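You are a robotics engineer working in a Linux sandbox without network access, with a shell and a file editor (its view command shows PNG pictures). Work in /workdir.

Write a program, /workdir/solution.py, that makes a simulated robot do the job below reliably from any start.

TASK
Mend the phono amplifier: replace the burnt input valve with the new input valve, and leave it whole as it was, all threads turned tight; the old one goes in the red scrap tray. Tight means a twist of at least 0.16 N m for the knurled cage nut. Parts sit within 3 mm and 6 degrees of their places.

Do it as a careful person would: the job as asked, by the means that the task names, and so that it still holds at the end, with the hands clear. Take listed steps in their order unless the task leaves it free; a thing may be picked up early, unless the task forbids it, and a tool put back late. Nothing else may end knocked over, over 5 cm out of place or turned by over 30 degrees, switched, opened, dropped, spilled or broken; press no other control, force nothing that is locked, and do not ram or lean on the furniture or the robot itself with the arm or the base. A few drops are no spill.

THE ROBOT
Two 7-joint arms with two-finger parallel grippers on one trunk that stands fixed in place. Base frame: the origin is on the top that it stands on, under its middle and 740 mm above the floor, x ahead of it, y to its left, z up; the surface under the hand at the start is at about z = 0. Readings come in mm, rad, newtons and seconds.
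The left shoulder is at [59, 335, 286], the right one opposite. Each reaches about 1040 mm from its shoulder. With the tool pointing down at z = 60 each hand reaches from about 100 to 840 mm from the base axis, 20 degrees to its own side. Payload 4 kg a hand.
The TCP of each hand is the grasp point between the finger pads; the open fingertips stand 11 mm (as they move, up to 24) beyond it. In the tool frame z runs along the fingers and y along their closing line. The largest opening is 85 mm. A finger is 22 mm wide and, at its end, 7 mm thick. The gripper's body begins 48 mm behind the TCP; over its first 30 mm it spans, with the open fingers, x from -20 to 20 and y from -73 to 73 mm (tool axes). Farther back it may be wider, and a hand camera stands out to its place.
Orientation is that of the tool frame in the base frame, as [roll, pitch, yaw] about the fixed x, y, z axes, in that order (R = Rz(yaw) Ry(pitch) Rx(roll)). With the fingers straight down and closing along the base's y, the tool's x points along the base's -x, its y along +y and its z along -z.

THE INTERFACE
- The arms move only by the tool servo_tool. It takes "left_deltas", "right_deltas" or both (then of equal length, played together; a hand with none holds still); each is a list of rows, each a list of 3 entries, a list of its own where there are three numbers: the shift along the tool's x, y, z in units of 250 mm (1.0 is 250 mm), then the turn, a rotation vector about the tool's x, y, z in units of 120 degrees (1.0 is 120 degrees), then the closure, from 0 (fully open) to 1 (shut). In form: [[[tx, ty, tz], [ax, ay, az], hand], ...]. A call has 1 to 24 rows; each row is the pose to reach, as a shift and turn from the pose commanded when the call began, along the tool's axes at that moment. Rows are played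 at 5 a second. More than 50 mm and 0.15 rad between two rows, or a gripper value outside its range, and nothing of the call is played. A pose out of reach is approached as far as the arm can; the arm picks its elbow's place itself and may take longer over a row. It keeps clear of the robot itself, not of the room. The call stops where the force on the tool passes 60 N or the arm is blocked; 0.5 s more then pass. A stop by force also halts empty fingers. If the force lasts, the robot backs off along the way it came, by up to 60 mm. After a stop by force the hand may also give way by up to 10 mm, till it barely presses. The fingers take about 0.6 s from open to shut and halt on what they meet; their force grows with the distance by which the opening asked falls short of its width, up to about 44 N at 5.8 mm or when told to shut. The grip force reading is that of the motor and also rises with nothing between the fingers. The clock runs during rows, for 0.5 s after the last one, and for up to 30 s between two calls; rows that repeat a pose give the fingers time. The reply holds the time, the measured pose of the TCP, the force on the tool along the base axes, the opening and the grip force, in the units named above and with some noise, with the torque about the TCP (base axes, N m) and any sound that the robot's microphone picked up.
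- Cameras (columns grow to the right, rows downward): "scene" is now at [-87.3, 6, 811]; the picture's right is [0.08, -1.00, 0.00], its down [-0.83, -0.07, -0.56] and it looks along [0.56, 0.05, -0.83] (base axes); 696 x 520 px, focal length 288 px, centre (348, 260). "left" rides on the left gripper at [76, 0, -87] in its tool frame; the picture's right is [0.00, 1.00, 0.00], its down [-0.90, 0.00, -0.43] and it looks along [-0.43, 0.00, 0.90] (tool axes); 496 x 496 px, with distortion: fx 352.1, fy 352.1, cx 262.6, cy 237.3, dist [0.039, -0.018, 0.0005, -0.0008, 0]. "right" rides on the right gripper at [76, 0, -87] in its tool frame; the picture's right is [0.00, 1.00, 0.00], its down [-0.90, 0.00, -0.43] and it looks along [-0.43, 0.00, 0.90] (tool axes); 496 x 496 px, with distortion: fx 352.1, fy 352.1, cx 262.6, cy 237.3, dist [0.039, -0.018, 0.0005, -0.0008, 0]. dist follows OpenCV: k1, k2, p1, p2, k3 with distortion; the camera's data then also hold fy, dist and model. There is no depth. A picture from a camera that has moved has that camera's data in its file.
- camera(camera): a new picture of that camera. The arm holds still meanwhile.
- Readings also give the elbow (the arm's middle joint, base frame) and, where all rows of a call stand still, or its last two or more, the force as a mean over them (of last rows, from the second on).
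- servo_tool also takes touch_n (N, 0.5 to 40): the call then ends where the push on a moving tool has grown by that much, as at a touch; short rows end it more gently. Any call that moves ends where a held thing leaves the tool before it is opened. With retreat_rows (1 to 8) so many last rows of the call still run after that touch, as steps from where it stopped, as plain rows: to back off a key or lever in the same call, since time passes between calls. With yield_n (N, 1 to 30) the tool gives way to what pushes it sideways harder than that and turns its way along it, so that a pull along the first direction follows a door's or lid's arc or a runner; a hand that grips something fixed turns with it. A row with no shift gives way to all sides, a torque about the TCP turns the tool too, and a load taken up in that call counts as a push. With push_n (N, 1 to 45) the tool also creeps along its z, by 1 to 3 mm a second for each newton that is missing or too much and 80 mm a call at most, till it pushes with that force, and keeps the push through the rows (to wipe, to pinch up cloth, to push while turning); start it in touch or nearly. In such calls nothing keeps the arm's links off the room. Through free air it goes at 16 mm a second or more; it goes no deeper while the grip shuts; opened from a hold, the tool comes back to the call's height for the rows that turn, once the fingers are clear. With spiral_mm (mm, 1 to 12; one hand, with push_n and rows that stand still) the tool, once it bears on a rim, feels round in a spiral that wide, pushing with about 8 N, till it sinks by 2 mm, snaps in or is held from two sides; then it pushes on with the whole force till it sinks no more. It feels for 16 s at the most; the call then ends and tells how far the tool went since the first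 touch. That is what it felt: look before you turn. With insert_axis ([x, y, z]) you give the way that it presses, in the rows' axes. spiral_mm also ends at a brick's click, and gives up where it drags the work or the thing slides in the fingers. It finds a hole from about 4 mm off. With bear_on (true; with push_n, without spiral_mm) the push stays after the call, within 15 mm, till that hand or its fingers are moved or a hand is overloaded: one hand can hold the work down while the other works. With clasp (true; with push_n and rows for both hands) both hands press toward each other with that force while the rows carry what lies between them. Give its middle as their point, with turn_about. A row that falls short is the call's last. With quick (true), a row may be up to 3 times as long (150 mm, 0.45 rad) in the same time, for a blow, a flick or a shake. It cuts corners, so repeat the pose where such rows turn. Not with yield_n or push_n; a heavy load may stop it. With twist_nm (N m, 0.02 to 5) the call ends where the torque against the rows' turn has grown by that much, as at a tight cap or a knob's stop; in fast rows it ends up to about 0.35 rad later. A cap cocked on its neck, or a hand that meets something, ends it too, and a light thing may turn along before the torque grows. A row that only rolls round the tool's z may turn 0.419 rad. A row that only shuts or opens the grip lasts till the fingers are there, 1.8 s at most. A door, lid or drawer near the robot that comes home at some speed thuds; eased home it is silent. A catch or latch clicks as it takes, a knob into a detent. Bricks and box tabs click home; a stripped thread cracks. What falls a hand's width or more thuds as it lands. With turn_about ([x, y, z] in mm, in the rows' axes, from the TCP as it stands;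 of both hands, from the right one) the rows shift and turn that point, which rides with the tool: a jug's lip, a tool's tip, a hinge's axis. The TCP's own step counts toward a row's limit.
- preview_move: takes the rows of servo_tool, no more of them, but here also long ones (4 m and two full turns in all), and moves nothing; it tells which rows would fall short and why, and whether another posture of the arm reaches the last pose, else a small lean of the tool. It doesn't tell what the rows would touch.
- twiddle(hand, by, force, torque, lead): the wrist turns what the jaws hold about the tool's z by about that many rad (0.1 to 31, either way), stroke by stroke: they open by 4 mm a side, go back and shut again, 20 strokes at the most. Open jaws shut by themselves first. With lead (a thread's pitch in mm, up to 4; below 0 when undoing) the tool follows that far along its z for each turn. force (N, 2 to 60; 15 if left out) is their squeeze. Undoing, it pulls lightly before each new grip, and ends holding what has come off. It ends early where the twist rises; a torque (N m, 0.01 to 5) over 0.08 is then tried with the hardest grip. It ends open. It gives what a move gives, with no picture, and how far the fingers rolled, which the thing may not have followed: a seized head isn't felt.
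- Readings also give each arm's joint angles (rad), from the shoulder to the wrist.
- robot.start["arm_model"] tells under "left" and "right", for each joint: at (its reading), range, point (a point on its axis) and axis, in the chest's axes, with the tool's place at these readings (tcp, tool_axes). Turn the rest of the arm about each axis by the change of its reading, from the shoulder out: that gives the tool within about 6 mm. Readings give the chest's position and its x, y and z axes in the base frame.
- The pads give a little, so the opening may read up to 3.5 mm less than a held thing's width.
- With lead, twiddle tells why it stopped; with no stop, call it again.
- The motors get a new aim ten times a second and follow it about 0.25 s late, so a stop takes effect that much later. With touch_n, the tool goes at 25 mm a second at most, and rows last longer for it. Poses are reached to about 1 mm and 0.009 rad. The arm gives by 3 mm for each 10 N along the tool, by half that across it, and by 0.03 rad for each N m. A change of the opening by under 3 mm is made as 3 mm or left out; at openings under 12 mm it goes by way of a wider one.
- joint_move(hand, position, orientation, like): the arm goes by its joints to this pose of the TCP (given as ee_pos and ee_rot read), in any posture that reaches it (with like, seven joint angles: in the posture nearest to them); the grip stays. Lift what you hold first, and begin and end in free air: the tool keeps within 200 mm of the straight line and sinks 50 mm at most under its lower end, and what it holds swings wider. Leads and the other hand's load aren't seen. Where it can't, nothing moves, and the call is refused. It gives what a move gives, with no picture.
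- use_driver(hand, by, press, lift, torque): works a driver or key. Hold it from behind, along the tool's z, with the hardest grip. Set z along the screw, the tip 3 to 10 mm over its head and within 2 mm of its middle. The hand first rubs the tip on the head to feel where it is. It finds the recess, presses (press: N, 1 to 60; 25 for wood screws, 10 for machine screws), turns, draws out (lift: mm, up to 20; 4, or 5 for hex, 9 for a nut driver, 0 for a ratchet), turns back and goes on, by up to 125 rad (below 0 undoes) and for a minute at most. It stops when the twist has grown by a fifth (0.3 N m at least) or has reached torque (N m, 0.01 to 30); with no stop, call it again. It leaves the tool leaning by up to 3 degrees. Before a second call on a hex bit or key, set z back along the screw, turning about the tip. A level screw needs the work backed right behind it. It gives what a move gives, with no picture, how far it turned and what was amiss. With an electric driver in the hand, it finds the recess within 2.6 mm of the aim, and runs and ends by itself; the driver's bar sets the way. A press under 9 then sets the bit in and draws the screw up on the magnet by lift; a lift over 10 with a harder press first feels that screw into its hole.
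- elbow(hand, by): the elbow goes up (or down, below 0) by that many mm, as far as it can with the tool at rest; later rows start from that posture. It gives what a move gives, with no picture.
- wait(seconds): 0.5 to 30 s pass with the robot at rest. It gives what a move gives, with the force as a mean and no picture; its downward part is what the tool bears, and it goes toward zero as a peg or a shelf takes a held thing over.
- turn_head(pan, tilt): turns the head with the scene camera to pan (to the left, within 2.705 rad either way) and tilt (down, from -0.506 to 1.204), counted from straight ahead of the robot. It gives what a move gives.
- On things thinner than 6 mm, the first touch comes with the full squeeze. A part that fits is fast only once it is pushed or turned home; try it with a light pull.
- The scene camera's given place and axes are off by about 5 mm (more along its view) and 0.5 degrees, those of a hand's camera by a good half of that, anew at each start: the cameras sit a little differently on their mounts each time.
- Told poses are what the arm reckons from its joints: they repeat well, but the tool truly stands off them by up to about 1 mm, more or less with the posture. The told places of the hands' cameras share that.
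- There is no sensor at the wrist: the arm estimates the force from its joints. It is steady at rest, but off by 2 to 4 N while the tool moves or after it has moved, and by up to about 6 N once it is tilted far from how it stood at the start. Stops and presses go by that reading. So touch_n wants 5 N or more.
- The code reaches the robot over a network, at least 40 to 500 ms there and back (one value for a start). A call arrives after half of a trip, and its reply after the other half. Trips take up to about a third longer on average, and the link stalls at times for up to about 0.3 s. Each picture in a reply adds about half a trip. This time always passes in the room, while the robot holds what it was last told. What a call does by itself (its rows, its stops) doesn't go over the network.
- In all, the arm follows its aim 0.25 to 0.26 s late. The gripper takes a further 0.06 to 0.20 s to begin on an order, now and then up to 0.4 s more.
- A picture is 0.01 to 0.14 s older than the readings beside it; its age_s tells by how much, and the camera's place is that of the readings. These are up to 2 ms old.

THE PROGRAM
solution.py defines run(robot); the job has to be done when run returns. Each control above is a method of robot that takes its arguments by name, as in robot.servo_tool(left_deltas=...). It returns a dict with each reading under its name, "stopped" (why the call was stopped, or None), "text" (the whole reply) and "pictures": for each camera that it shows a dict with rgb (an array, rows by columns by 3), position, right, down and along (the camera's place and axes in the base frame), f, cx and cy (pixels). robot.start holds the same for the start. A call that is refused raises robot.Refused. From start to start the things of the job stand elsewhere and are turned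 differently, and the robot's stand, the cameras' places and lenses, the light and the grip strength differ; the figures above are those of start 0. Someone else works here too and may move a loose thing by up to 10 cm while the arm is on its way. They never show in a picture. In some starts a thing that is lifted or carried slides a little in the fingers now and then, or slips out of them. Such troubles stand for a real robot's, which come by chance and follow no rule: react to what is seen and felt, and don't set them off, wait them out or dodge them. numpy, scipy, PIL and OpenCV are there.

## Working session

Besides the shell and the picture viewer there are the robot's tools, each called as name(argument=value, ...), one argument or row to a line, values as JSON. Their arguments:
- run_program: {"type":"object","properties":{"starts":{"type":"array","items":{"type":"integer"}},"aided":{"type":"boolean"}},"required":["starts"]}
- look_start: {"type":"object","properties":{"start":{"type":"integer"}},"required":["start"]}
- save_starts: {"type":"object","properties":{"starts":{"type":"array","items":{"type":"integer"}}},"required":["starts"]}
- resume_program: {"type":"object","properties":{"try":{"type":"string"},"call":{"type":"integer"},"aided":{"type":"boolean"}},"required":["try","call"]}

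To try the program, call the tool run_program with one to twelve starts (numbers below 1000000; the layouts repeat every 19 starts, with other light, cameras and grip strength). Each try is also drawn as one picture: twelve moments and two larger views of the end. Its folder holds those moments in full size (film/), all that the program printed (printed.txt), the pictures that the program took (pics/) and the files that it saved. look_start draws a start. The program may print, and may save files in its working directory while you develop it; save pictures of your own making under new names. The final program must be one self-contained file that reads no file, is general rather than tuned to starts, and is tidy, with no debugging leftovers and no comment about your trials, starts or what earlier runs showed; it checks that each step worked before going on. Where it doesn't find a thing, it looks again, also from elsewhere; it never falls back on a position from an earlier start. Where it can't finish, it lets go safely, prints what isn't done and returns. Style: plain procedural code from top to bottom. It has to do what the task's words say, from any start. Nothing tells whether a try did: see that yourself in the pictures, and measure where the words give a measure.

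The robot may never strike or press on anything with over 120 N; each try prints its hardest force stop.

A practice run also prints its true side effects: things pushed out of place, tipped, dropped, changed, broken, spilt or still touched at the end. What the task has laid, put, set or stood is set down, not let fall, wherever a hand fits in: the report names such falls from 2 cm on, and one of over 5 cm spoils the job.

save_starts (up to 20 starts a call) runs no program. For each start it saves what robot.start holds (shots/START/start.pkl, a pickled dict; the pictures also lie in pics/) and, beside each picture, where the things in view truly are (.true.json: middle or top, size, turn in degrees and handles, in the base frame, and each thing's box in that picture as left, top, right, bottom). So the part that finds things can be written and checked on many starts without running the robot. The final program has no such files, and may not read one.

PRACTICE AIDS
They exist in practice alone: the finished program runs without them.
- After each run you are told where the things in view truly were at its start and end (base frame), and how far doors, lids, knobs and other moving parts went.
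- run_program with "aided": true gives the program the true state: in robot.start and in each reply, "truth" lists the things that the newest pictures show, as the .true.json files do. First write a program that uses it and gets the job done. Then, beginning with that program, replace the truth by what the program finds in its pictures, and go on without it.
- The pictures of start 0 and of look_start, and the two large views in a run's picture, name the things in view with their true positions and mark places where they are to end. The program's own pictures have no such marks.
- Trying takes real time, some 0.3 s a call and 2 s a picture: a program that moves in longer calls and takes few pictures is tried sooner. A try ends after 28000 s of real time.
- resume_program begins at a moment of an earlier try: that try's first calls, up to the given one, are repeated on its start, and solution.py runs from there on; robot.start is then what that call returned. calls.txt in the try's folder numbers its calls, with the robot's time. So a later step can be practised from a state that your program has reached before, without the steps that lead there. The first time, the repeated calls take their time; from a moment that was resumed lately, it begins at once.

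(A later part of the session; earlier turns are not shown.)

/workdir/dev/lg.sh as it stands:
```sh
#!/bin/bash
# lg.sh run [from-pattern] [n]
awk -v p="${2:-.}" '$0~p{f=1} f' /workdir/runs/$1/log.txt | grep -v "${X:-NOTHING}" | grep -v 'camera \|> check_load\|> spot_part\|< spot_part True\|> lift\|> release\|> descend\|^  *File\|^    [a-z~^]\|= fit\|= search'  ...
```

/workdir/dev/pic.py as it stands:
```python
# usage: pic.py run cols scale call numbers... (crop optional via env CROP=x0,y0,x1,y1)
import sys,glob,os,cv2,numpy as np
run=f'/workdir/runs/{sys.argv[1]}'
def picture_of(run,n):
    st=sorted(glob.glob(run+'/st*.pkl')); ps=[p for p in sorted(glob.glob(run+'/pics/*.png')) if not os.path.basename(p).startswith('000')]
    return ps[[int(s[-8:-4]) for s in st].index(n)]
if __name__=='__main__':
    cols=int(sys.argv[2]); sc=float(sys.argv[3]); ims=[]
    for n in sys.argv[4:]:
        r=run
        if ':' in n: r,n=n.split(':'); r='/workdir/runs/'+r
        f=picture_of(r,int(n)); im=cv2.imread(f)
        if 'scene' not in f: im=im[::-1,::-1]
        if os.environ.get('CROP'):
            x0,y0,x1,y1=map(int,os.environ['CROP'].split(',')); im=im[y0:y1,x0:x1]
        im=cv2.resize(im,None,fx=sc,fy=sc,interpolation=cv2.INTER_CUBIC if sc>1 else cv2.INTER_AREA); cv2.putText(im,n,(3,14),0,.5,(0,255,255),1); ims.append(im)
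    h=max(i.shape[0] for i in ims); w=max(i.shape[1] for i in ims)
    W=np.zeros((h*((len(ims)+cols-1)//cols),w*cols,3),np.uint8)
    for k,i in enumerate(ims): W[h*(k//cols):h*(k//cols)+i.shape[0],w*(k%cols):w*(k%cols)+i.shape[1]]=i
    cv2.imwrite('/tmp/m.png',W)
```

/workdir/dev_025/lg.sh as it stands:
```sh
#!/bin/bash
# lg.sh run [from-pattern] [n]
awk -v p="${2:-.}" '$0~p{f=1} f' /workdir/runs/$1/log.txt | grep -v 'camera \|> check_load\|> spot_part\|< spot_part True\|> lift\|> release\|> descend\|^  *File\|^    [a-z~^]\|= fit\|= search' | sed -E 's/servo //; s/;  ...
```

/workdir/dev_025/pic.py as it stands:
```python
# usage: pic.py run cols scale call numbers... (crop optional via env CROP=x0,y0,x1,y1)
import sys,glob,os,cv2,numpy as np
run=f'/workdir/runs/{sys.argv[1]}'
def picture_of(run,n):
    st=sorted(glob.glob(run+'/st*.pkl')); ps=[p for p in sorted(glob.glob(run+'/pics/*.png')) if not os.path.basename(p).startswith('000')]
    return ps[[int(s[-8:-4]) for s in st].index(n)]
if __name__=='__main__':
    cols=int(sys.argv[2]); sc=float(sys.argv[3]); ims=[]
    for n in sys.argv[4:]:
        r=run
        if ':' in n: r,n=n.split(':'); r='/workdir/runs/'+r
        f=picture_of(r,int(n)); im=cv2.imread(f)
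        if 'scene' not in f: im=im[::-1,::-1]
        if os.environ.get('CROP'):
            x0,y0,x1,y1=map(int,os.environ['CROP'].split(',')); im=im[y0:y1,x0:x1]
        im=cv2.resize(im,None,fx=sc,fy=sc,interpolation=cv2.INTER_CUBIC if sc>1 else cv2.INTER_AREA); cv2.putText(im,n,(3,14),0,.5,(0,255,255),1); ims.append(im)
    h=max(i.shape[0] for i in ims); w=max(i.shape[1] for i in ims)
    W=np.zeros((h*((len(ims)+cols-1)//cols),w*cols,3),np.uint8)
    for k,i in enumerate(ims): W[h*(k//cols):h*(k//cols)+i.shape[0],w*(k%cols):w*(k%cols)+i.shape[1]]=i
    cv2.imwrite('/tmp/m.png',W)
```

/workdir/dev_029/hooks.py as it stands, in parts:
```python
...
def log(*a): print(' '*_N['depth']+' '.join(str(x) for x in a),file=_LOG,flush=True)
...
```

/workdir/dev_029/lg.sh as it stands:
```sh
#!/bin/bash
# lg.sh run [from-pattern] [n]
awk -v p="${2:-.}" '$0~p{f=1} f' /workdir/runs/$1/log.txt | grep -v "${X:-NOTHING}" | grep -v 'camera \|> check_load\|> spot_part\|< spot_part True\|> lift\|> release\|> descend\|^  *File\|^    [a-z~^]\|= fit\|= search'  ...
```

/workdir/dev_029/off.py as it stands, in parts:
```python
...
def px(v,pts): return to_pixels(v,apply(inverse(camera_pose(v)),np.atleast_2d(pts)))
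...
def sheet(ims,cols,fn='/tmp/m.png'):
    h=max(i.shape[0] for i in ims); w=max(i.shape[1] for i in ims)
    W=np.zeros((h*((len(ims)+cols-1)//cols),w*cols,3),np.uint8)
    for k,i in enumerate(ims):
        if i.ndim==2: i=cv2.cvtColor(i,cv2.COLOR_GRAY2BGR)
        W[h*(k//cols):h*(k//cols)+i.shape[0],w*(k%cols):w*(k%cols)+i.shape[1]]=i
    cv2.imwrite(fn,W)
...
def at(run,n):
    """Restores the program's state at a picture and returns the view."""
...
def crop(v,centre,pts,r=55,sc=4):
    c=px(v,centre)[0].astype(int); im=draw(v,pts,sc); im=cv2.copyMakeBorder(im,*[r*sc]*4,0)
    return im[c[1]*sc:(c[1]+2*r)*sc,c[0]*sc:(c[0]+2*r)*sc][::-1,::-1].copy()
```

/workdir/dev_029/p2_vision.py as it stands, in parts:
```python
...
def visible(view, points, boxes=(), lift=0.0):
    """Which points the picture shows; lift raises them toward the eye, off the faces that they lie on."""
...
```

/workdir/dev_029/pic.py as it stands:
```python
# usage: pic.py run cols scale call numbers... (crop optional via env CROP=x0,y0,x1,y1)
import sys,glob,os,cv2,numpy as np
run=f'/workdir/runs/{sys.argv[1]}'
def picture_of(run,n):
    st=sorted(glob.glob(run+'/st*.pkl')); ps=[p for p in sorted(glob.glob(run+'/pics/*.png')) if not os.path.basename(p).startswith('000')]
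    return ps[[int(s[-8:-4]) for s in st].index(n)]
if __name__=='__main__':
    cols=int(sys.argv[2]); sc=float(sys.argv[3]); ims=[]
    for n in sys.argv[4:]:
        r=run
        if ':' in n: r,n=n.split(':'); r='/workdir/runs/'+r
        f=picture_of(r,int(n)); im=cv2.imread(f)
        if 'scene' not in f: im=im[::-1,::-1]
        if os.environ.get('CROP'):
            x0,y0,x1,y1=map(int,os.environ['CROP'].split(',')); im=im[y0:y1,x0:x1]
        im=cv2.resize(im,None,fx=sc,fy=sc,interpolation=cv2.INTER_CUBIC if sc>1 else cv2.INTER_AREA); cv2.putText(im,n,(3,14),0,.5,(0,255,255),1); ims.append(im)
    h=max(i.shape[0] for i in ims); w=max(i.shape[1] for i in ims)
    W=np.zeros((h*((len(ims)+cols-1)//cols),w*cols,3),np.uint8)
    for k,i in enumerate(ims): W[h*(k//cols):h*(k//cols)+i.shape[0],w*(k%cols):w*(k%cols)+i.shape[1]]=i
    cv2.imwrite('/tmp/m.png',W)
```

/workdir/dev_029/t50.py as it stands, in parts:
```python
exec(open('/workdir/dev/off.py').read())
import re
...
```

run_program(
  starts=[35,40,43,33,38,42,46,47,48,49,51,55],
  aided=true,
)

```text
start 35: the program ran to its end; ended at 1552 s after 590 calls; force stops 0; side effects: none; picture: runs/030_start35/film.png
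truly, at the start (base frame, mm): phono amplifier chassis middle [455.0, -86.0, 74.0], turned 39.0 degrees; valve retainer bar middle [469.0, -103.0, 119.0], turned 39.0 degrees; valve cage middle [469.0, -103.0, 93.0], turned 39.0 degrees; output valve middle [469.0, -103.0, 87.0], turned 39.0 degrees; output valve middle [508.0, -71.0, 87.0], turned 39.0 degrees; new input valve middle [686.0, 17.0, 21.0], turned -149.0 degrees; valve shield middle [430.0, -134.0, 85.0], turned 39.0 degrees; knurled cage nut middle [400.0, -158.0, 134.0], turned 39.0 degrees; knurled cage nut middle [537.0, -47.0, 134.0], turned 39.0 degrees; burnt input valve middle [430.0, -134.0, 81.0], turned 39.0 degrees; red scrap tray top [607.0, 176.0, 15.0], turned 46.0 degrees; phono amplifier leaflet middle [268.0, 248.0, 133.0], turned 53.0 degrees; scrap tray middle [607.0, 176.0, 25.0], turned 46.0 degrees; beige work board middle [438.0, -21.0, 10.0], turned 46.0 degrees; synth lead plug middle [678.0, 349.0, 7.0], turned 45.0 degrees
truly, at the end (base frame, mm): phono amplifier chassis middle [455.0, -85.0, 74.0], turned 39.0 degrees; valve retainer bar middle [468.0, -103.0, 119.0], turned 39.0 degrees; valve cage middle [468.0, -103.0, 93.0], turned 39.0 degrees; output valve middle [468.0, -103.0, 87.0], turned 39.0 degrees; output valve middle [507.0, -71.0, 87.0], turned 39.0 degrees; valve shield middle [429.0, -134.0, 85.0], turned 38.0 degrees; knurled cage nut middle [400.0, -158.0, 134.0], turned -91.0 degrees; knurled cage nut middle [537.0, -47.0, 134.0], turned -137.0 degrees; burnt input valve middle [610.0, 182.0, 25.0], turned -28.0 degrees; red scrap tray top [607.0, 177.0, 15.0], turned 46.0 degrees; postal scale middle [113.0, 792.0, 139.0], turned 135.0 degrees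; cd mailer middle [14.0, 580.0, 138.0], turned 135.0 degrees
Trying again: the new valve has left the fingers
Trying again: the first nut has left the fingers
Trying again: the cage has left the fingers
Trying again: the second nut has left the fingers
The job is done.

start 40: the program ran to its end; ended at 2450 s after 1306 calls; force stops 0; side effects: none; picture: runs/030_start40/film.png
truly, at the start (base frame, mm): phono amplifier chassis middle [301.0, -133.0, 74.0], turned 8.0 degrees; valve retainer bar middle [304.0, -155.0, 119.0], turned 8.0 degrees; valve cage middle [304.0, -155.0, 93.0], turned 8.0 degrees; output valve middle [354.0, -148.0, 87.0], turned 8.0 degrees; new input valve middle [501.0, -75.0, 21.0], turned 173.0 degrees; knurled cage nut middle [217.0, -168.0, 134.0], turned 8.0 degrees; knurled cage nut middle [391.0, -142.0, 134.0], turned 8.0 degrees; red scrap tray top [611.0, 173.0, 15.0], turned 46.0 degrees; beige work board middle [440.0, -23.0, 10.0], turned 46.0 degrees; scrap tray middle [611.0, 173.0, 25.0], turned 46.0 degrees
truly, at the end (base frame, mm): phono amplifier chassis middle [301.0, -133.0, 74.0], turned 8.0 degrees; valve retainer bar middle [430.0, 127.0, 17.0], turned 46.0 degrees; valve cage middle [461.0, -42.0, 46.0], turned -74.0 degrees; output valve middle [304.0, -155.0, 87.0], turned 8.0 degrees; output valve middle [353.0, -148.0, 87.0], turned 8.0 degrees; new input valve middle [342.0, 18.0, 37.0], turned -57.0 degrees; valve shield middle [284.0, -264.0, 43.0], turned 105.0 degrees; knurled cage nut middle [538.0, -63.0, 17.0], turned -163.0 degrees; knurled cage nut middle [525.0, 5.0, 17.0], turned -119.0 degrees; burnt input valve middle [262.0, -105.0, 63.0], turned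 -67.0 degrees; red scrap tray top [611.0, 173.0, 15.0], turned 46.0 degrees; postal scale middle [113.0, 792.0, 139.0], turned 135.0 degrees; cd mailer middle [14.0, 580.0, 138.0], turned 135.0 degrees; postal scale on button middle [146.0, 882.0, 153.0], slid to -0.0 (shut 0.0, open 3.0)
truly, parts that move: postal scale on button slides from 0 (shut) to 3 (open) mm: -0 at the start, -0 to -0 on the way, -0 at the end
Trying again: the new valve has left the fingers
Trying again: the first nut has left the fingers
Trying again: the burnt valve has left the fingers
Trying again: the burnt valve isn't to be seen
Trying again: the burnt valve isn't to be seen
Trying again: the burnt valve isn't to be seen
Trying again: the burnt valve isn't to be seen
Trying again: the burnt valve isn't to be seen
Trying again: the burnt valve isn't to be seen
Trying again: the burnt valve isn't to be seen
Not done: scrap the burnt valve, fit the new valve, fit the shield, fit the bar, fit the cage, fit the second nut, fit the first nut

start 43: the program ran to its end; ended at 3078 s after 1390 calls; force stops 0; side effects: none; picture: runs/030_start43/film.png
truly, at the start (base frame, mm): phono amplifier chassis middle [305.0, -158.0, 74.0], turned 37.0 degrees; valve retainer bar middle [318.0, -176.0, 119.0], turned 37.0 degrees; valve cage middle [318.0, -176.0, 93.0], turned 37.0 degrees; output valve middle [318.0, -176.0, 87.0], turned 37.0 degrees; output valve middle [358.0, -145.0, 87.0], turned 37.0 degrees; new input valve middle [428.0, 42.0, 21.0], turned 120.0 degrees; valve shield middle [278.0, -206.0, 85.0], turned 37.0 degrees; knurled cage nut middle [248.0, -229.0, 134.0], turned 37.0 degrees; knurled cage nut middle [388.0, -122.0, 134.0],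 turned 37.0 degrees; red scrap tray top [590.0, 164.0, 15.0], turned 44.0 degrees; scrap tray middle [590.0, 164.0, 25.0], turned 44.0 degrees; beige work board middle [414.0, -28.0, 10.0], turned 44.0 degrees; phono amplifier leaflet middle [236.0, 253.0, 133.0], turned 45.0 degrees
truly, at the end (base frame, mm): phono amplifier chassis middle [305.0, -158.0, 74.0], turned 37.0 degrees; valve retainer bar middle [403.0, 98.0, 17.0], turned 44.0 degrees; valve cage middle [447.0, -35.0, 46.0], turned 134.0 degrees; output valve middle [318.0, -176.0, 87.0], turned 37.0 degrees; output valve middle [358.0, -145.0, 87.0], turned 37.0 degrees; new input valve middle [297.0, 35.0, 37.0], turned -89.0 degrees; valve shield middle [210.0, -49.0, 43.0], turned 45.0 degrees; knurled cage nut middle [505.0, 21.0, 17.0], turned -91.0 degrees; knurled cage nut middle [554.0, -29.0, 17.0], turned 1.0 degrees; burnt input valve middle [287.0, -164.0, 63.0], turned 175.0 degrees; red scrap tray top [590.0, 164.0, 15.0], turned 44.0 degrees; postal scale middle [113.0, 792.0, 139.0], turned 135.0 degrees; cd mailer middle [14.0, 580.0, 138.0], turned 135.0 degrees
Trying again: the new valve has left the fingers
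Trying again: the shield has left the fingers
Trying again: the burnt valve has left the fingers
Trying again: the burnt valve isn't to be seen
Trying again: the burnt valve isn't to be seen
Trying again: the burnt valve isn't to be seen
Trying again: the burnt valve isn't to be seen
Trying again: the burnt valve isn't to be seen
Trying again: the burnt valve isn't to be seen
Trying again: the burnt valve isn't to be seen
Not done: scrap the burnt valve, fit the new valve, fit the shield, fit the bar, fit the cage, fit the second nut, fit the first nut

start 33: the program ran to its end; ended at 1258 s after 577 calls; force stops 0; side effects: none; picture: runs/030_start33/film.png
truly, at the start (base frame, mm): phono amplifier chassis middle [343.0, -121.0, 74.0], turned 8.0 degrees; valve retainer bar middle [346.0, -143.0, 119.0], turned 8.0 degrees; valve cage middle [346.0, -143.0, 93.0], turned 8.0 degrees; output valve middle [346.0, -143.0, 87.0], turned 8.0 degrees; output valve middle [396.0, -136.0, 87.0], turned 8.0 degrees; new input valve middle [604.0, -96.0, 10.0], turned 128.0 degrees; valve shield middle [297.0, -150.0, 85.0], turned 8.0 degrees; knurled cage nut middle [259.0, -155.0, 134.0], turned 8.0 degrees; knurled cage nut middle [433.0, -131.0, 134.0], turned 8.0 degrees; burnt input valve middle [297.0, -150.0, 81.0], turned 8.0 degrees; red scrap tray top [601.0, 177.0, 15.0], turned 45.0 degrees; scrap tray middle [601.0, 177.0, 25.0], turned 45.0 degrees; beige work board middle [427.0, -17.0, 10.0], turned 45.0 degrees; phono amplifier leaflet middle [293.0, 271.0, 133.0], turned 39.0 degrees
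truly, at the end (base frame, mm): phono amplifier chassis middle [343.0, -121.0, 74.0], turned 8.0 degrees; valve retainer bar middle [347.0, -143.0, 119.0], turned 8.0 degrees; valve cage middle [347.0, -143.0, 93.0], turned 8.0 degrees; output valve middle [346.0, -143.0, 87.0], turned 8.0 degrees; output valve middle [396.0, -136.0, 87.0], turned 8.0 degrees; new input valve middle [297.0, -150.0, 81.0], turned -60.0 degrees; valve shield middle [297.0, -150.0, 85.0], turned 9.0 degrees; knurled cage nut middle [259.0, -155.0, 134.0], turned -74.0 degrees; knurled cage nut middle [434.0, -130.0, 134.0], turned 74.0 degrees; burnt input valve middle [605.0, 182.0, 25.0], turned 135.0 degrees; red scrap tray top [601.0, 177.0, 15.0], turned 45.0 degrees; postal scale middle [113.0, 792.0, 139.0], turned 135.0 degrees; cd mailer middle [14.0, 580.0, 138.0], turned 135.0 degrees
Trying again: the new valve has left the fingers
Trying again: the first nut has left the fingers
Trying again: the bar has left the fingers
Trying again: the burnt valve has left the fingers
The job is done.

start 38: the program ran to its end; ended at 1533 s after 698 calls; force stops 0; side effects: none; picture: runs/030_start38/film.png
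truly, at the start (base frame, mm): phono amplifier chassis middle [448.0, -60.0, 74.0], turned 63.0 degrees; valve retainer bar middle [468.0, -70.0, 119.0], turned 63.0 degrees; valve cage middle [468.0, -70.0, 93.0], turned 63.0 degrees; output valve middle [468.0, -70.0, 87.0], turned 63.0 degrees; output valve middle [491.0, -26.0, 87.0], turned 63.0 degrees; new input valve middle [574.0, 61.0, 21.0], turned 63.0 degrees; valve shield middle [445.0, -115.0, 85.0], turned 63.0 degrees; knurled cage nut middle [427.0, -148.0, 134.0], turned 63.0 degrees; knurled cage nut middle [508.0, 8.0, 134.0], turned 63.0 degrees; burnt input valve middle [445.0, -115.0, 81.0], turned 63.0 degrees; red scrap tray top [606.0, 166.0, 15.0], turned 44.0 degrees; phono amplifier leaflet middle [296.0, 240.0, 133.0], turned 44.0 degrees; beige work board middle [429.0, -25.0, 10.0], turned 44.0 degrees
truly, at the end (base frame, mm): phono amplifier chassis middle [446.0, -60.0, 74.0], turned 62.0 degrees; valve retainer bar middle [465.0, -71.0, 119.0], turned 61.0 degrees; valve cage middle [465.0, -71.0, 93.0], turned 62.0 degrees; output valve middle [465.0, -71.0, 87.0], turned 62.0 degrees; output valve middle [489.0, -27.0, 87.0], turned 62.0 degrees; valve shield middle [441.0, -115.0, 85.0], turned 46.0 degrees; knurled cage nut middle [423.0, -148.0, 134.0], turned -5.0 degrees; knurled cage nut middle [507.0, 6.0, 134.0], turned -108.0 degrees; burnt input valve middle [605.0, 163.0, 25.0], turned -42.0 degrees; red scrap tray top [606.0, 166.0, 15.0], turned 44.0 degrees; postal scale middle [113.0, 792.0, 139.0], turned 135.0 degrees; cd mailer middle [14.0, 580.0, 138.0], turned 135.0 degrees
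Trying again: the new valve has left the fingers
Trying again: the second nut has left the fingers
Trying again: the shield has left the fingers
Trying again: the new valve isn't where it was
Trying again: the cage has left the fingers
The job is done.

start 42: the program ran to its end; ended at 1309 s after 591 calls; force stops 0; side effects: none; picture: runs/030_start42/film.png
truly, at the start (base frame, mm): phono amplifier chassis middle [458.0, -110.0, 74.0], turned 165.0 degrees; valve retainer bar middle [464.0, -89.0, 119.0], turned 165.0 degrees; valve cage middle [464.0, -89.0, 93.0], turned 165.0 degrees; output valve middle [464.0, -89.0, 87.0], turned 165.0 degrees; output valve middle [416.0, -77.0, 87.0], turned 165.0 degrees; new input valve middle [544.0, 15.0, 21.0], turned 42.0 degrees; valve shield middle [512.0, -102.0, 85.0], turned 165.0 degrees; knurled cage nut middle [549.0, -111.0, 134.0], turned 165.0 degrees; knurled cage nut middle [379.0, -67.0, 134.0], turned 165.0 degrees; red scrap tray top [220.0, 158.0, 15.0], turned 134.0 degrees; beige work board middle [413.0, -17.0, 10.0], turned 134.0 degrees; phono amplifier leaflet middle [186.0, -207.0, 133.0], turned 131.0 degrees; scrap tray middle [220.0, 158.0, 25.0], turned 134.0 degrees; band t-shirt middle [537.0, -534.0, 39.0], its own corners (two of the hem, then the upper outer ends) [[511.0, -597.0, 1.0], [513.0, -528.0, 1.0], [618.0, -475.0, 1.0], [580.0, -549.0, 1.0]], the middle of its top edge [564.0, -535.0, 73.0], 15% lying open
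truly, at the end (base frame, mm): phono amplifier chassis middle [458.0, -111.0, 74.0], turned 166.0 degrees; valve cage middle [464.0, -89.0, 93.0], turned 166.0 degrees; new input valve middle [512.0, -102.0, 81.0], turned -48.0 degrees; knurled cage nut middle [549.0, -111.0, 134.0], turned 134.0 degrees; knurled cage nut middle [379.0, -67.0, 134.0], turned -131.0 degrees; burnt input valve middle [216.0, 153.0, 25.0], turned 98.0 degrees; red scrap tray top [220.0, 158.0, 15.0], turned 134.0 degrees; band t-shirt middle [537.0, -534.0, 39.0], its own corners (two of the hem, then the upper outer ends) [[511.0, -597.0, 1.0], [513.0, -528.0, 1.0], [618.0, -475.0, 1.0], [580.0, -549.0, 1.0]], the middle of its top edge [564.0, -535.0, 73.0], 15% lying open
Trying again: the new valve has left the fingers
Trying again: the cage has left the fingers
Trying again: the burnt valve has left the fingers
Trying again: the first nut has left the fingers
The job is done.

start 46: the program ran to its end; ended at 2797 s after 1329 calls; force stops 0; side effects: none; picture: runs/030_start46/film.png
truly, at the start (base frame, mm): phono amplifier chassis middle [294.0, -135.0, 74.0], turned 69.0 degrees; valve retainer bar middle [315.0, -143.0, 119.0], turned 69.0 degrees; valve cage middle [315.0, -143.0, 93.0], turned 69.0 degrees; output valve middle [315.0, -143.0, 87.0], turned 69.0 degrees; output valve middle [333.0, -96.0, 87.0], turned 69.0 degrees; new input valve middle [656.0, 142.0, 21.0], turned 137.0 degrees; valve shield middle [297.0, -189.0, 85.0], turned 69.0 degrees; knurled cage nut middle [283.0, -225.0, 134.0], turned 69.0 degrees; knurled cage nut middle [346.0, -61.0, 134.0], turned 69.0 degrees; burnt input valve middle [297.0, -189.0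, 81.0], turned 69.0 degrees; red scrap tray top [602.0, 186.0, 15.0], turned 46.0 degrees; phono amplifier leaflet middle [236.0, 219.0, 133.0], turned 48.0 degrees; beige work board middle [433.0, -12.0, 10.0], turned 46.0 degrees; scrap tray middle [602.0, 186.0, 25.0], turned 46.0 degrees
truly, at the end (base frame, mm): phono amplifier chassis middle [294.0, -135.0, 74.0], turned 69.0 degrees; valve retainer bar middle [502.0, 60.0, 17.0], turned 107.0 degrees; valve cage middle [452.0, -32.0, 46.0], turned 137.0 degrees; output valve middle [314.0, -143.0, 87.0], turned 69.0 degrees; output valve middle [332.0, -96.0, 87.0], turned 69.0 degrees; new input valve middle [312.0, 23.0, 37.0], turned 85.0 degrees; valve shield middle [423.0, -145.0, 43.0], turned 46.0 degrees; knurled cage nut middle [283.0, -312.0, 17.0], turned -87.0 degrees; knurled cage nut middle [404.0, 99.0, 17.0], turned -104.0 degrees; burnt input valve middle [261.0, -201.0, 63.0], turned 64.0 degrees; red scrap tray top [600.0, 188.0, 15.0], turned 46.0 degrees; postal scale middle [113.0, 792.0, 139.0], turned 135.0 degrees; cd mailer middle [14.0, 580.0, 138.0], turned 135.0 degrees; postal scale on button middle [147.0, 882.0, 153.0], slid to -0.0 (shut 0.0, open 3.0)
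truly, parts that move: postal scale on button slides from 0 (shut) to 3 (open) mm: -0 at the start, -0 to -0 on the way, -0 at the end
Trying again: the new valve has left the fingers
Trying again: the cage has left the fingers
Trying again: the burnt valve has left the fingers
Trying again: the burnt valve isn't to be seen
Trying again: the burnt valve isn't to be seen
Trying again: the burnt valve isn't to be seen
Trying again: the burnt valve isn't to be seen
Trying again: the burnt valve isn't to be seen
Trying again: the burnt valve isn't to be seen
Trying again: the burnt valve isn't to be seen
Not done: scrap the burnt valve, fit the new valve, fit the shield, fit the bar, fit the cage, fit the second nut, fit the first nut

start 47: the program ran to its end; ended at 849 s after 463 calls; force stops 0; side effects: none; picture: runs/030_start47/film.png
truly, at the start (base frame, mm): phono amplifier chassis middle [565.0, 1.0, 74.0], turned 73.0 degrees; valve retainer bar middle [587.0, -6.0, 119.0], turned 73.0 degrees; valve cage middle [587.0, -6.0, 93.0], turned 73.0 degrees; output valve middle [586.0, -6.0, 87.0], turned 73.0 degrees; output valve middle [601.0, 42.0, 87.0], turned 73.0 degrees; new input valve middle [597.0, 330.0, 21.0], turned 88.0 degrees; valve shield middle [572.0, -54.0, 85.0], turned 73.0 degrees; knurled cage nut middle [561.0, -90.0, 134.0], turned 73.0 degrees; knurled cage nut middle [612.0, 78.0, 134.0], turned 73.0 degrees; red scrap tray top [499.0, 320.0, 15.0], turned 92.0 degrees; scrap tray middle [499.0, 320.0, 25.0], turned 92.0 degrees; beige work board middle [521.0, 60.0, 10.0], turned 92.0 degrees; phono amplifier leaflet middle [203.0, -10.0, 133.0], turned 90.0 degrees
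truly, at the end (base frame, mm): phono amplifier chassis middle [565.0, 0.0, 74.0], turned 73.0 degrees; valve retainer bar middle [543.0, -6.0, 59.0], turned 73.0 degrees; valve cage middle [532.0, 181.0, 46.0], turned 167.0 degrees; output valve middle [587.0, -6.0, 87.0], turned 73.0 degrees; output valve middle [601.0, 42.0, 87.0], turned 73.0 degrees; new input valve middle [407.0, 137.0, 37.0], turned -152.0 degrees; valve shield middle [572.0, -54.0, 85.0], turned 73.0 degrees; knurled cage nut middle [571.0, -179.0, 17.0], turned -62.0 degrees; knurled cage nut middle [408.0, 98.0, 17.0], turned -108.0 degrees; burnt input valve middle [572.0, -54.0, 81.0], turned 73.0 degrees; red scrap tray top [499.0, 319.0, 15.0], turned 92.0 degrees; synth lead middle [279.0, 625.0, 3.0]; synth lead middle [279.0, 543.0, 3.0]; synth lead plug middle [387.0, 564.0, 7.0], turned 90.0 degrees; synth lead plug middle [387.0, 646.0, 7.0], turned 90.0 degrees; band t-shirt middle [252.0, -407.0, 39.0], its own corners (two of the hem, then the upper outer ends) [[189.0, -433.0, 1.0], [240.0, -386.0, 1.0], [351.0, -423.0, 1.0], [272.0, -448.0, 1.0]], the middle of its top edge [270.0, -427.0, 73.0], 15% lying open
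Trying again: the new valve has moved
Trying again: the new valve has left the fingers
Trying again: the bar has left the fingers
Trying again: no hand can get at the bar
Trying again: no hand can get at the bar
Trying again: no hand can get at the bar
Trying again: no hand can get at the bar
Trying again: no hand can get at the bar
Trying again: no hand can get at the bar
Trying again: no hand can get at the bar
Not done: put aside the bar, put aside the shield, clear away the first nut, clear away the second nut, scrap the burnt valve, fit the new valve, fit the shield, fit the bar, fit the cage, fit the second nut, fit the first nut

start 48: the program ran to its end; ended at 1329 s after 961 calls; force stops 0; side effects: none; picture: runs/030_start48/film.png
truly, at the start (base frame, mm): phono amplifier chassis middle [424.0, -26.0, 74.0], turned 156.0 degrees; valve retainer bar middle [433.0, -6.0, 119.0], turned 156.0 degrees; valve cage middle [433.0, -6.0, 93.0], turned 156.0 degrees; output valve middle [432.0, -6.0, 87.0], turned 156.0 degrees; output valve middle [387.0, 15.0, 87.0], turned 156.0 degrees; new input valve middle [356.0, 216.0, 21.0], turned 156.0 degrees; valve shield middle [478.0, -26.0, 85.0], turned 156.0 degrees; knurled cage nut middle [513.0, -41.0, 134.0], turned 156.0 degrees; knurled cage nut middle [352.0, 30.0, 134.0], turned 156.0 degrees; red scrap tray top [164.0, 179.0, 15.0], turned 136.0 degrees; phono amplifier leaflet middle [224.0, -252.0, 133.0], turned 135.0 degrees; beige work board middle [363.0, 10.0, 10.0], turned 136.0 degrees; scrap tray middle [164.0, 179.0, 25.0], turned 136.0 degrees
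truly, at the end (base frame, mm): phono amplifier chassis middle [424.0, -26.0, 74.0], turned 156.0 degrees; valve cage middle [433.0, -6.0, 93.0], turned 156.0 degrees; new input valve middle [225.0, -14.0, 21.0], turned 30.0 degrees; knurled cage nut middle [513.0, -41.0, 134.0], turned 156.0 degrees; knurled cage nut middle [352.0, 30.0, 134.0], turned 156.0 degrees; red scrap tray top [164.0, 179.0, 15.0], turned 136.0 degrees; band t-shirt middle [537.0, -534.0, 39.0], its own corners (two of the hem, then the upper outer ends) [[511.0, -597.0, 1.0], [513.0, -528.0, 1.0], [618.0, -475.0, 1.0], [580.0, -549.0, 1.0]], the middle of its top edge [564.0, -535.0, 73.0], 15% lying open
Trying again: the new valve has left the fingers
Trying again: the new valve can't be stood up
Trying again: the new valve can't be stood up
Trying again: the new valve can't be stood up
Trying again: the new valve can't be stood up
Trying again: the new valve can't be stood up
Trying again: the new valve can't be stood up
Trying again: the new valve can't be stood up
Not done: stand up the new valve, undo the first nut, undo the second nut, put aside the cage, put aside the bar, put aside the shield, clear away the first nut, clear away the second nut, scrap the burnt valve, fit the new valve, fit the shield, fit the bar, fit the cage, fit the second nut, fit the first nut

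start 49: the program ran to its end; ended at 1488 s after 648 calls; force stops 0; side effects: none; picture: runs/030_start49/film.png
truly, at the start (base frame, mm): phono amplifier chassis middle [510.0, 11.0, 74.0], turned 103.0 degrees; valve retainer bar middle [532.0, 16.0, 119.0], turned 103.0 degrees; valve cage middle [532.0, 16.0, 93.0], turned 103.0 degrees; output valve middle [532.0, 16.0, 87.0], turned 103.0 degrees; output valve middle [520.0, 65.0, 87.0], turned 103.0 degrees; new input valve middle [673.0, 278.0, 21.0], turned 125.0 degrees; valve shield middle [543.0, -32.0, 85.0], turned 103.0 degrees; knurled cage nut middle [552.0, -69.0, 134.0], turned 103.0 degrees; knurled cage nut middle [511.0, 102.0, 134.0], turned 103.0 degrees; red scrap tray top [501.0, 294.0, 15.0], turned 90.0 degrees; scrap tray middle [501.0, 294.0, 25.0], turned 90.0 degrees; phono amplifier leaflet middle [197.0, 5.0, 133.0], turned 90.0 degrees; beige work board middle [515.0, 34.0, 10.0], turned 90.0 degrees; band t-shirt middle [252.0, -407.0, 39.0], its own corners (two of the hem, then the upper outer ends) [[189.0, -433.0, 1.0], [240.0, -386.0, 1.0], [351.0, -423.0, 1.0], [272.0, -448.0, 1.0]], the middle of its top edge [270.0, -427.0, 73.0], 15% lying open; synth lead plug middle [433.0, 526.0, 7.0], turned 90.0 degrees
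truly, at the end (base frame, mm): phono amplifier chassis middle [510.0, 11.0, 74.0], turned 103.0 degrees; valve retainer bar middle [532.0, 15.0, 119.0], turned 103.0 degrees; valve cage middle [531.0, 16.0, 93.0], turned 103.0 degrees; output valve middle [532.0, 16.0, 87.0], turned 103.0 degrees; output valve middle [520.0, 65.0, 87.0], turned 103.0 degrees; valve shield middle [543.0, -33.0, 85.0], turned 102.0 degrees; knurled cage nut middle [552.0, -70.0, 134.0], turned 59.0 degrees; knurled cage nut middle [512.0, 102.0, 134.0], turned 176.0 degrees; burnt input valve middle [505.0, 300.0, 25.0], turned 150.0 degrees; red scrap tray top [502.0, 294.0, 15.0], turned 90.0 degrees; synth lead middle [279.0, 625.0, 3.0]; synth lead middle [279.0, 543.0, 3.0]; synth lead plug middle [387.0, 564.0, 7.0], turned 90.0 degrees; synth lead plug middle [387.0, 646.0, 7.0], turned 90.0 degrees; band t-shirt middle [252.0, -407.0, 39.0], its own corners (two of the hem, then the upper outer ends) [[189.0, -433.0, 1.0], [240.0, -386.0, 1.0], [351.0, -423.0, 1.0], [272.0, -448.0, 1.0]], the middle of its top edge [270.0, -427.0, 73.0], 15% lying open; synth lead plug middle [433.0, 608.0, 7.0], turned 90.0 degrees
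Trying again: the new valve has left the fingers
Trying again: the cage has left the fingers
Trying again: the shield has left the fingers
Trying again: the second nut has left the fingers
The job is done.

start 51: the program ran to its end; ended at 2214 s after 1181 calls; force stops 0; side effects: none; picture: runs/030_start51/film.png
truly, at the start (base frame, mm): phono amplifier chassis middle [381.0, -66.0, 74.0], turned 112.0 degrees; valve retainer bar middle [401.0, -58.0, 119.0], turned 112.0 degrees; valve cage middle [401.0, -58.0, 93.0], turned 112.0 degrees; output valve middle [401.0, -58.0, 87.0], turned 112.0 degrees; output valve middle [383.0, -11.0, 87.0], turned 112.0 degrees; new input valve middle [236.0, 103.0, 21.0], turned -4.0 degrees; valve shield middle [420.0, -104.0, 85.0], turned 112.0 degrees; knurled cage nut middle [434.0, -139.0, 134.0], turned 112.0 degrees; knurled cage nut middle [369.0, 24.0, 134.0], turned 112.0 degrees; burnt input valve middle [420.0, -104.0, 81.0], turned 112.0 degrees; red scrap tray top [166.0, 180.0, 15.0], turned 135.0 degrees; phono amplifier leaflet middle [183.0, -216.0, 133.0], turned 137.0 degrees; beige work board middle [361.0, 7.0, 10.0], turned 135.0 degrees; scrap tray middle [166.0, 180.0, 25.0], turned 135.0 degrees
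truly, at the end (base frame, mm): phono amplifier chassis middle [380.0, -66.0, 74.0], turned 112.0 degrees; valve retainer bar middle [464.0, 81.0, 17.0], turned 135.0 degrees; valve cage middle [257.0, 71.0, 46.0], turned -150.0 degrees; output valve middle [401.0, -58.0, 87.0], turned 112.0 degrees; output valve middle [382.0, -11.0, 87.0], turned 112.0 degrees; new input valve middle [366.0, 180.0, 37.0], turned -118.0 degrees; valve shield middle [518.0, -92.0, 43.0], turned 135.0 degrees; knurled cage nut middle [491.0, -5.0, 17.0], turned 110.0 degrees; knurled cage nut middle [243.0, -54.0, 17.0], turned 87.0 degrees; burnt input valve middle [511.0, -41.0, 21.0], turned 130.0 degrees; red scrap tray top [166.0, 180.0, 15.0], turned 135.0 degrees; band t-shirt middle [537.0, -534.0, 39.0], its own corners (two of the hem, then the upper outer ends) [[511.0, -597.0, 1.0], [513.0, -528.0, 1.0], [618.0, -475.0, 1.0], [580.0, -549.0, 1.0]], the middle of its top edge [564.0, -535.0, 73.0], 15% lying open
Trying again: the burnt valve has left the fingers
Trying again: the burnt valve isn't to be seen
Trying again: the burnt valve isn't to be seen
Trying again: the burnt valve isn't to be seen
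Trying again: the burnt valve isn't to be seen
Trying again: the burnt valve isn't to be seen
Trying again: the burnt valve isn't to be seen
Trying again: the burnt valve isn't to be seen
Not done: scrap the burnt valve, fit the new valve, fit the shield, fit the bar, fit the cage, fit the second nut, fit the first nut

start 55: the program ran to its end; ended at 2691 s after 1316 calls; force stops 0; side effects: ph old was dropped, not set down; picture: runs/030_start55/film.png
truly, at the start (base frame, mm): phono amplifier chassis middle [461.0, -64.0, 74.0], turned 55.0 degrees; valve retainer bar middle [479.0, -76.0, 119.0], turned 55.0 degrees; valve cage middle [479.0, -76.0, 93.0], turned 55.0 degrees; output valve middle [479.0, -76.0, 87.0], turned 55.0 degrees; output valve middle [507.0, -35.0, 87.0], turned 55.0 degrees; new input valve middle [629.0, 89.0, 21.0], turned 89.0 degrees; valve shield middle [451.0, -117.0, 85.0], turned 55.0 degrees; knurled cage nut middle [429.0, -148.0, 134.0], turned 55.0 degrees; knurled cage nut middle [529.0, -4.0, 134.0], turned 55.0 degrees; red scrap tray top [596.0, 172.0, 15.0], turned 47.0 degrees; phono amplifier leaflet middle [229.0, 243.0, 133.0], turned 42.0 degrees; beige work board middle [429.0, -27.0, 10.0], turned 47.0 degrees
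truly, at the end (base frame, mm): phono amplifier chassis middle [461.0, -64.0, 74.0], turned 56.0 degrees; valve retainer bar middle [375.0, 78.0, 17.0], turned 47.0 degrees; valve cage middle [255.0, -110.0, 46.0], turned 61.0 degrees; output valve middle [479.0, -77.0, 87.0], turned 56.0 degrees; output valve middle [507.0, -35.0, 87.0], turned 56.0 degrees; new input valve middle [349.0, -317.0, 37.0], turned -146.0 degrees; valve shield middle [350.0, -174.0, 43.0], turned -43.0 degrees; knurled cage nut middle [481.0, 109.0, 17.0], turned -83.0 degrees; knurled cage nut middle [536.0, 85.0, 17.0], turned 60.0 degrees; burnt input valve middle [574.0, 80.0, 21.0], turned -148.0 degrees; red scrap tray top [596.0, 172.0, 15.0], turned 47.0 degrees; postal scale middle [113.0, 792.0, 139.0], turned 135.0 degrees; cd mailer middle [14.0, 580.0, 138.0], turned 135.0 degrees
Trying again: the new valve has left the fingers
Trying again: the cage has left the fingers
Trying again: the bar has left the fingers
Trying again: the burnt valve has left the fingers
Trying again: the burnt valve isn't to be seen
Trying again: the burnt valve isn't to be seen
Trying again: the burnt valve isn't to be seen
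Trying again: the burnt valve isn't to be seen
Trying again: the burnt valve isn't to be seen
Trying again: the burnt valve isn't to be seen
Trying again: the burnt valve isn't to be seen
Not done: scrap the burnt valve, fit the new valve, fit the shield, fit the bar, fit the cage, fit the second nut, fit the first nut
```

```bash
cd /workdir/dev && grep -h '@@ drop' ../runs/030_*/log.txt | cut -c1-150 | sed -E 's/\.0//g; s/^ *//' | sort | head -50; for s in 40 51; do X=' joint \| servo ' W=200 ./lg.sh 030_start$s "@@ drop burnt" 400 | grep -v 'measure\|joint\|^ *#' | head -12; done; awk '/@@ drop burnt/{f=1} f' ../runs/030_start51/log.txt | grep -v 'joint\|servo' | sed -n '22,48p' | cut -c1-150
```

```text
@@ drop bar 1 f0.15 z169 t714 [([543, -6, 59], [-12, 43], 0, 73)]
@@ drop bar 1 f03 z168 t688 [([346, -143, 127], [0, -0], 10, 9)]
@@ drop burnt valve 1 f0.17 z170 t864 [([574, 80, 21], [183, 10], 90, -148)]
@@ drop burnt valve 1 f06 z171 t730 [([491, -84, 79], [-24, -12], 0, 164)]
@@ drop burnt valve 1 lift25 z81 t788 [([261, -201, 63], [-74, 28], 90, 64)]
@@ drop burnt valve 1 lift26 z83 t748 [([262, -105, 63], [-33, 56], 90, -67)]
@@ drop burnt valve 1 lift32 z88 t852 [([287, -164, 63], [-16, 28], 90, 175)]
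@@ drop burnt valve 1 lift37 z94 t626 [([511, -41, 21], [-27, -108], 90, 130)]
@@ drop burnt valve 1 lift45 z101 t788 [([296, -150, 89], [-50, -0], 2, 11)]
@@ drop cage 1 lift37 z97 t639 [([314, -143, 94], [-0, 0], 0, 69)]
@@ drop cage 1 lift41 z101 t656 [([480, -76, 94], [1, -0], 0, 55)]
@@ drop cage 1 lift49 z108 t652 [([532, 16, 94], [-0, -1], 0, 103)]
@@ drop cage 1 lift58 z118 t603 [([464, -90, 94], [0, 1], 0, 166)]
@@ drop cage 2 lift21 z32 t1063 [([264, -161, 46], [-197, 83], 0, -89)]
@@ drop cage 2 lift31 z44 t972 [([260, -109, 46], [-130, 162], 0, 73)]
@@ drop first nut 1 f0.26 z171 t483 [([418, -90, 59], [-32, 42], 0, 107), ([537, -47, 134], [88, 0], 0, 39)]
@@ drop first nut 1 f03 z173 t407 [([228, -149, 134], [-73, 18], 0, 25), ([391, -142, 134], [89, 3], 0, 8)]
@@ drop first nut 1 lift13 z160 t429 [([259, -156, 139], [-88, -1], 0, 92), ([433, -131, 134], [88, -2], 0, 8)]
@@ drop first nut 2 f0.17 z167 t1112 [([602, -169, 17], [-154, 43], 0, 27), ([379, -67, 134], [88, 0], 0, -131)]
@@ drop new valve 1 f0.17 z34 t223 [([436, 25, 21], [216, 88], 92, 134)]
@@ drop new valve 1 f08 z114 t203 [([587, 420, 21], [408, 125], 90, 108)]
@@ drop new valve 1 lift12 z-20 t215 [([686, 16, 21], [243, -44], 92, -155)]
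@@ drop new valve 1 lift20 z-11 t196 [([630, 88, 21], [222, -30], 92, 95)]
@@ drop new valve 1 lift27 z-3 t199 [([659, 138, 21], [386, -220], 90, 135)]
@@ drop new valve 1 lift57 z27 t179 [([500, -76, 21], [205, 50], 92, 176)]
@@ drop new valve 2 f0.19 z148 t228 [([416, -159, 21], [-47, 148], 90, 57)]
@@ drop new valve 2 lift16 z-14 t225 [([554, 10, 21], [-61, -118], 90, -123)]
@@ drop new valve 2 lift16 z-15 t240 [([427, 125, 21], [117, 255], 90, -45)]
@@ drop new valve 2 lift21 z-10 t234 [([590, 356, 21], [318, -135], 90, 148)]
@@ drop new valve 2 lift60 z30 t226 [([491, 192, 21], [245, 100], 92, -44)]
@@ drop second nut 1 f0.30 z170 t556 [([323, 28, 17], [22, 173], 0, -19), ([518, 57, 17], [138, 13], 180, -160)]
@@ drop second nut 2 f0.24 z168 t1088 [([557, -226, 17], [-242, 30], 0, 28), ([468, 161, 17], [155, 29], 0, 11)]
@@ drop second nut 2 lift46 z57 t1170 [([564, 51, 17], [170, 60], 0, 170), ([515, 96, 17], [160, 126], 0, -144)]
@@ drop shield 1 lift29 z83 t713 [([442, -115, 86], [-50, 2], 1, 50)]
@@ drop shield 1 lift46 z99 t756 [([543, -33, 86], [-50, -0], 0, 104)]
@@ drop shield 1 lift53 z106 t755 [([278, -206, 86], [-49, 1], 0, 38)]
  @@ drop burnt valve 1 lift26 z83 t748 [([262,-105,63],[-33,56],90,-67.0)]
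   !! Trouble the burnt valve has left the fingers
> recover burnt valve
> find_part burnt valve
 > survey 0.00
 = match_seated burnt valve None  
 = likely_places burnt valve ([260.7,-106.2,62.2],[257.2,-167.1,62.2],[128.1,-21.6,58]) cpu3.7 
 = best_match burnt valve None  q0.25
 = match_standing burnt valve None  
 = match_lying burnt valve None  
 = best_match burnt valve None  q0.29
 = match_standing burnt valve None  
  @@ drop burnt valve 1 lift37 z94 t626 [([511,-41,21],[-27,-108],90,130.0)]
   !! Trouble the burnt valve has left the fingers
> recover burnt valve
> find_part burnt valve
 > survey 0.00
 = match_seated burnt valve None  
 = likely_places burnt valve ([510.1,-39.9,21.2],[419.6,-68.2,99],[50.5,0.9,58]) cpu3.7 
 = best_match burnt valve None  q0.25
 = match_standing burnt valve None  
 = match_lying burnt valve None  
 = best_match burnt valve None  q0.43
 = match_standing burnt valve None  
 = match_seated burnt valve None  
 = search ((0.71,[495.9, -17.3, 0.0][135.0, 0.0, -0.0]),(0.56,[423.8, 29.3, 0.0][135.0, 0.0, -0.0]),(0.53,[50.5, 0.9, -0.0][135.0, 0.0, -0.0]),(0.50,[
 = search ((0.50,[510.1, -39.9, 0.0][-141.0, 0.0, 0.0]),(0.36,[285.3, -230.9, -0.0][-51.0, -0.0, 0.0]),(0.30,[452.0, 218.9, 0.0][135.0, 0.0, -0.0]),(0
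 = search ((0.67,[64.6, 15.0, -0.0][135.0, 0.0, -0.0]),(0.58,[517.2, -92.2, 0.0][135.0, 0.0, -0.0]),(0.55,[92.9, 0.9, -0.0][135.0, 0.0, -0.0]),(0.49,[
 = search ((0.62,[54.7, 10.8, -0.0][-87.0, -0.0, 0.0]),(0.48,[592.2, -87.9, 0.0][-75.0, -0.0, 0.0]),(0.45,[553.9, -49.8, 0.0][-87.0, -0.0, 0.0]),(0.39
 = likely_places burnt valve ([510.1, -39.9, 21.2],[419.6, -68.2, 99.0],[50.5, 0.9, 58.0]) cpu3.7 
 #290 camera left
 #294 camera left
 = search ((0.52,[556.1, -45.6, 0.0][112.0, -0.0, 0.0]))  
 = best_match burnt valve None  q0.25
 = match_standing burnt valve None  
 = search ((0.42,[511.1, -39.9, 0.0][40.0, -0.0, 0.0]))  
 = search ((0.42,[511.1, -39.9, 0.0][40.0, -0.0, 0.0]))  
 = match_lying burnt valve None  
 #298 camera left
 #302 camera left
 = search ((0.31,[420.9, -103.3, 0.0][112.0, -0.0, 0.0]))  
 = best_match burnt valve None  q0.43
 = match_standing burnt valve None  
 = search ((0.28,[420.6, -102.2, 0.0][30.0, -0.0, 0.0]))  
 = search ((0.28,[412.4, -107.0, 0.0][30.0, -0.0, 0.0]))  
 = match_lying burnt valve None  
 > survey 1.20
  #306 camera left
  #309 camera left
  #313 camera left
  #317 camera left
```

```bash
cd /workdir/dev && cat > /tmp/k6.py <<'E'
exec(open('/workdir/dev/off.py').read())
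import re
CASES=[]
for s in (40,43,46,51,55):
    run='030_start%d'%s; L=open(f'/workdir/runs/{run}/log.txt').read().split('\n')
    i0=[i for i,l in enumerate(L) if '@@ drop burnt' in l][0]; tr=eval(L[i0][L[i0].index('[(['):])[0]
    ns=[];got=[]
    for l in L[i0:]:
        k=re.match(r'\s*#(\d+) camera (left|right)',l)
        if k: ns.append(int(k.group(1)))
        if 'likely_places' in l or 'match_lying' in l:
            if 'match_lying' in l and ns:
                v=at(run,ns[0]); 
                if np.linalg.norm(px(v,tr[0])[0]-[262,300])<110 and visible(v,np.array([tr[0]],float))[0]: got.append(ns)
            ns=[]
        if len(got)>=3: break
    CASES+=[(run,g,tr) for g in got]
pickle.dump(CASES,open('/tmp/burnt.pkl','wb'))
ims=[]
for run,ns,tr in CASES:
    for n in ns[:2]:
        v=at(run,n); ims.append(crop(v,tr[0],[tr[0]],r=60,sc=1))
    print(run,ns,tr)
sheet([cv2.resize(i,None,fx=1.5,fy=1.5) for i in ims],6)
E
python /tmp/k6.py
```

```text
030_start40 [407, 411] ([262.0, -105.0, 63.0], [-33.0, 56.0], 90, -67.0)
030_start40 [446, 451] ([262.0, -105.0, 63.0], [-33.0, 56.0], 90, -67.0)
030_start40 [576, 579] ([262.0, -105.0, 63.0], [-33.0, 56.0], 90, -67.0)
030_start43 [458, 461] ([287.0, -164.0, 63.0], [-16.0, 28.0], 90, 175.0)
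030_start43 [488, 492] ([287.0, -164.0, 63.0], [-16.0, 28.0], 90, 175.0)
030_start43 [523, 527] ([287.0, -164.0, 63.0], [-16.0, 28.0], 90, 175.0)
030_start46 [363, 367] ([261.0, -201.0, 63.0], [-74.0, 28.0], 90, 64.0)
030_start46 [443, 446] ([261.0, -201.0, 63.0], [-74.0, 28.0], 90, 64.0)
030_start46 [451, 455] ([261.0, -201.0, 63.0], [-74.0, 28.0], 90, 64.0)
030_start51 [362, 366] ([511.0, -41.0, 21.0], [-27.0, -108.0], 90, 130.0)
030_start51 [494, 498] ([511.0, -41.0, 21.0], [-27.0, -108.0], 90, 130.0)
030_start51 [582, 586] ([511.0, -41.0, 21.0], [-27.0, -108.0], 90, 130.0)
030_start55 [552, 555] ([574.0, 80.0, 21.0], [183.0, 10.0], 90, -148.0)
030_start55 [600, 605] ([574.0, 80.0, 21.0], [183.0, 10.0], 90, -148.0)
030_start55 [918, 922] ([574.0, 80.0, 21.0], [183.0, 10.0], 90, -148.0)Traceback (most recent call last):
  File "/tmp/k6.py", line 24, in <module>
    sheet([cv2.resize(i,None,fx=1.5,fy=1.5) for i in ims],6)
           ~~~~~~~~~~^^^^^^^^^^^^^^^^^^^^^^
cv2.error: OpenCV(4.12.0) /io/opencv/modules/imgproc/src/resize.cpp:4208: error: (-215:Assertion failed) !ssize.empty() in function 'resize'
```

View /tmp/m.png

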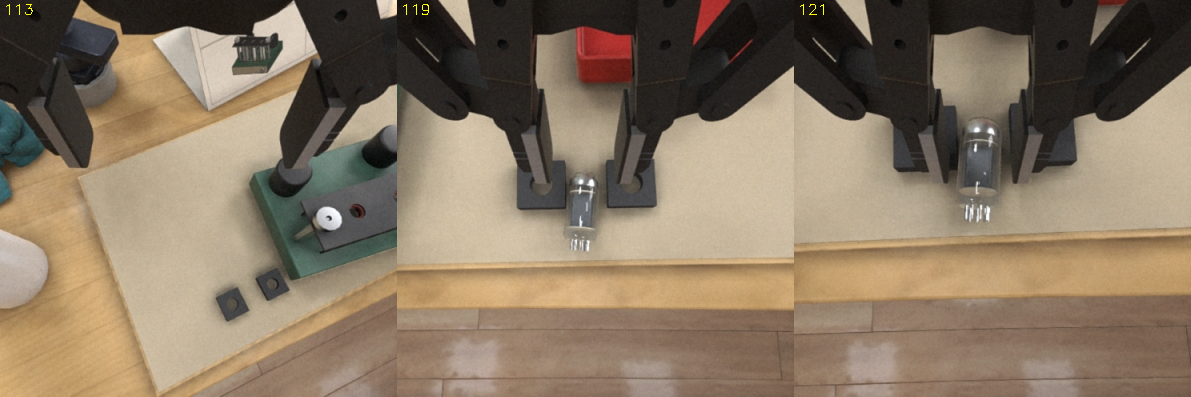

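```bash
cd /workdir/runs/030_start51 && ls pics/*.png | wc -l; ls st*.pkl | wc -l; ls pics/*.png | sed 's/pics.//;s/.png//' | tr '\n' ' ' | cut -c1-900; echo; ls st*.pkl | sed 's/st0*//;s/.pkl//' | tr '\n' ' ' | cut -c1-400
```

```text
280
277
000_left 000_right 000_scene 015_scene 024_left 029_left 034_left 038_left 043_left 058_right 063_right 068_right 072_right 077_right 082_right 086_right 091_right 095_right 1001_left 1006_left 100_right 1010_left 1014_left 1017_left 1021_left 1025_left 1030_left 1034_left 1038_left 1042_left 1046_left 1051_left 1054_left 1058_left 105_right 1062_left 1068_left 1071_left 1075_left 1079_left 1083_left 1087_left 108_right 1091_left 1095_left 1099_left 1105_left 1108_left 1112_left 1116_left 111_right 1121_left 1125_left 1129_left 1133_left 1137_left 1141_left 1145_left 1149_left 114_right 1153_left 1157_left 1162_left 1166_left 1169_left 1173_left 1177_left 1181_left 1186_left 1190_left 1195_left 1200_left 1204_left 1207_left 1211_left 1215_left 1220_left 1223_left 1227_left 1231_left 1235_left 1239_left 123_right 1244_left 128_right 146_left 148_left 151_left 159_left 165_left 172_left 19

11 18 22 26 29 33 45 49 53 56 60 64 68 72 76 80 84 87 89 92 99 104 119 121 124 131 136 142 156 160 165 171 185 192 197 202 206 211 216 221 225 230 235 240 244 248 253 257 264 265 271 274 278 282 287 290 294 298 302 306 309 313 317 322 326 330 334 338 343 346 350 354 359 362 366 370 374 378 382 387 390 394 398 403 406 410 414 418 422 426 430 433 437 441 446 450 454 458 462 467 470 474 478 483 486 4
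```

```bash
cd /workdir/dev && sed -i "s|sorted(glob.glob(run+'/pics/\*.png'))|sorted(glob.glob(run+'/pics/*.png'),key=lambda p:int(os.path.basename(p).split('_')[0]))|" off.py pic.py && python /tmp/k6.py | wc -l
```

```text
9
```

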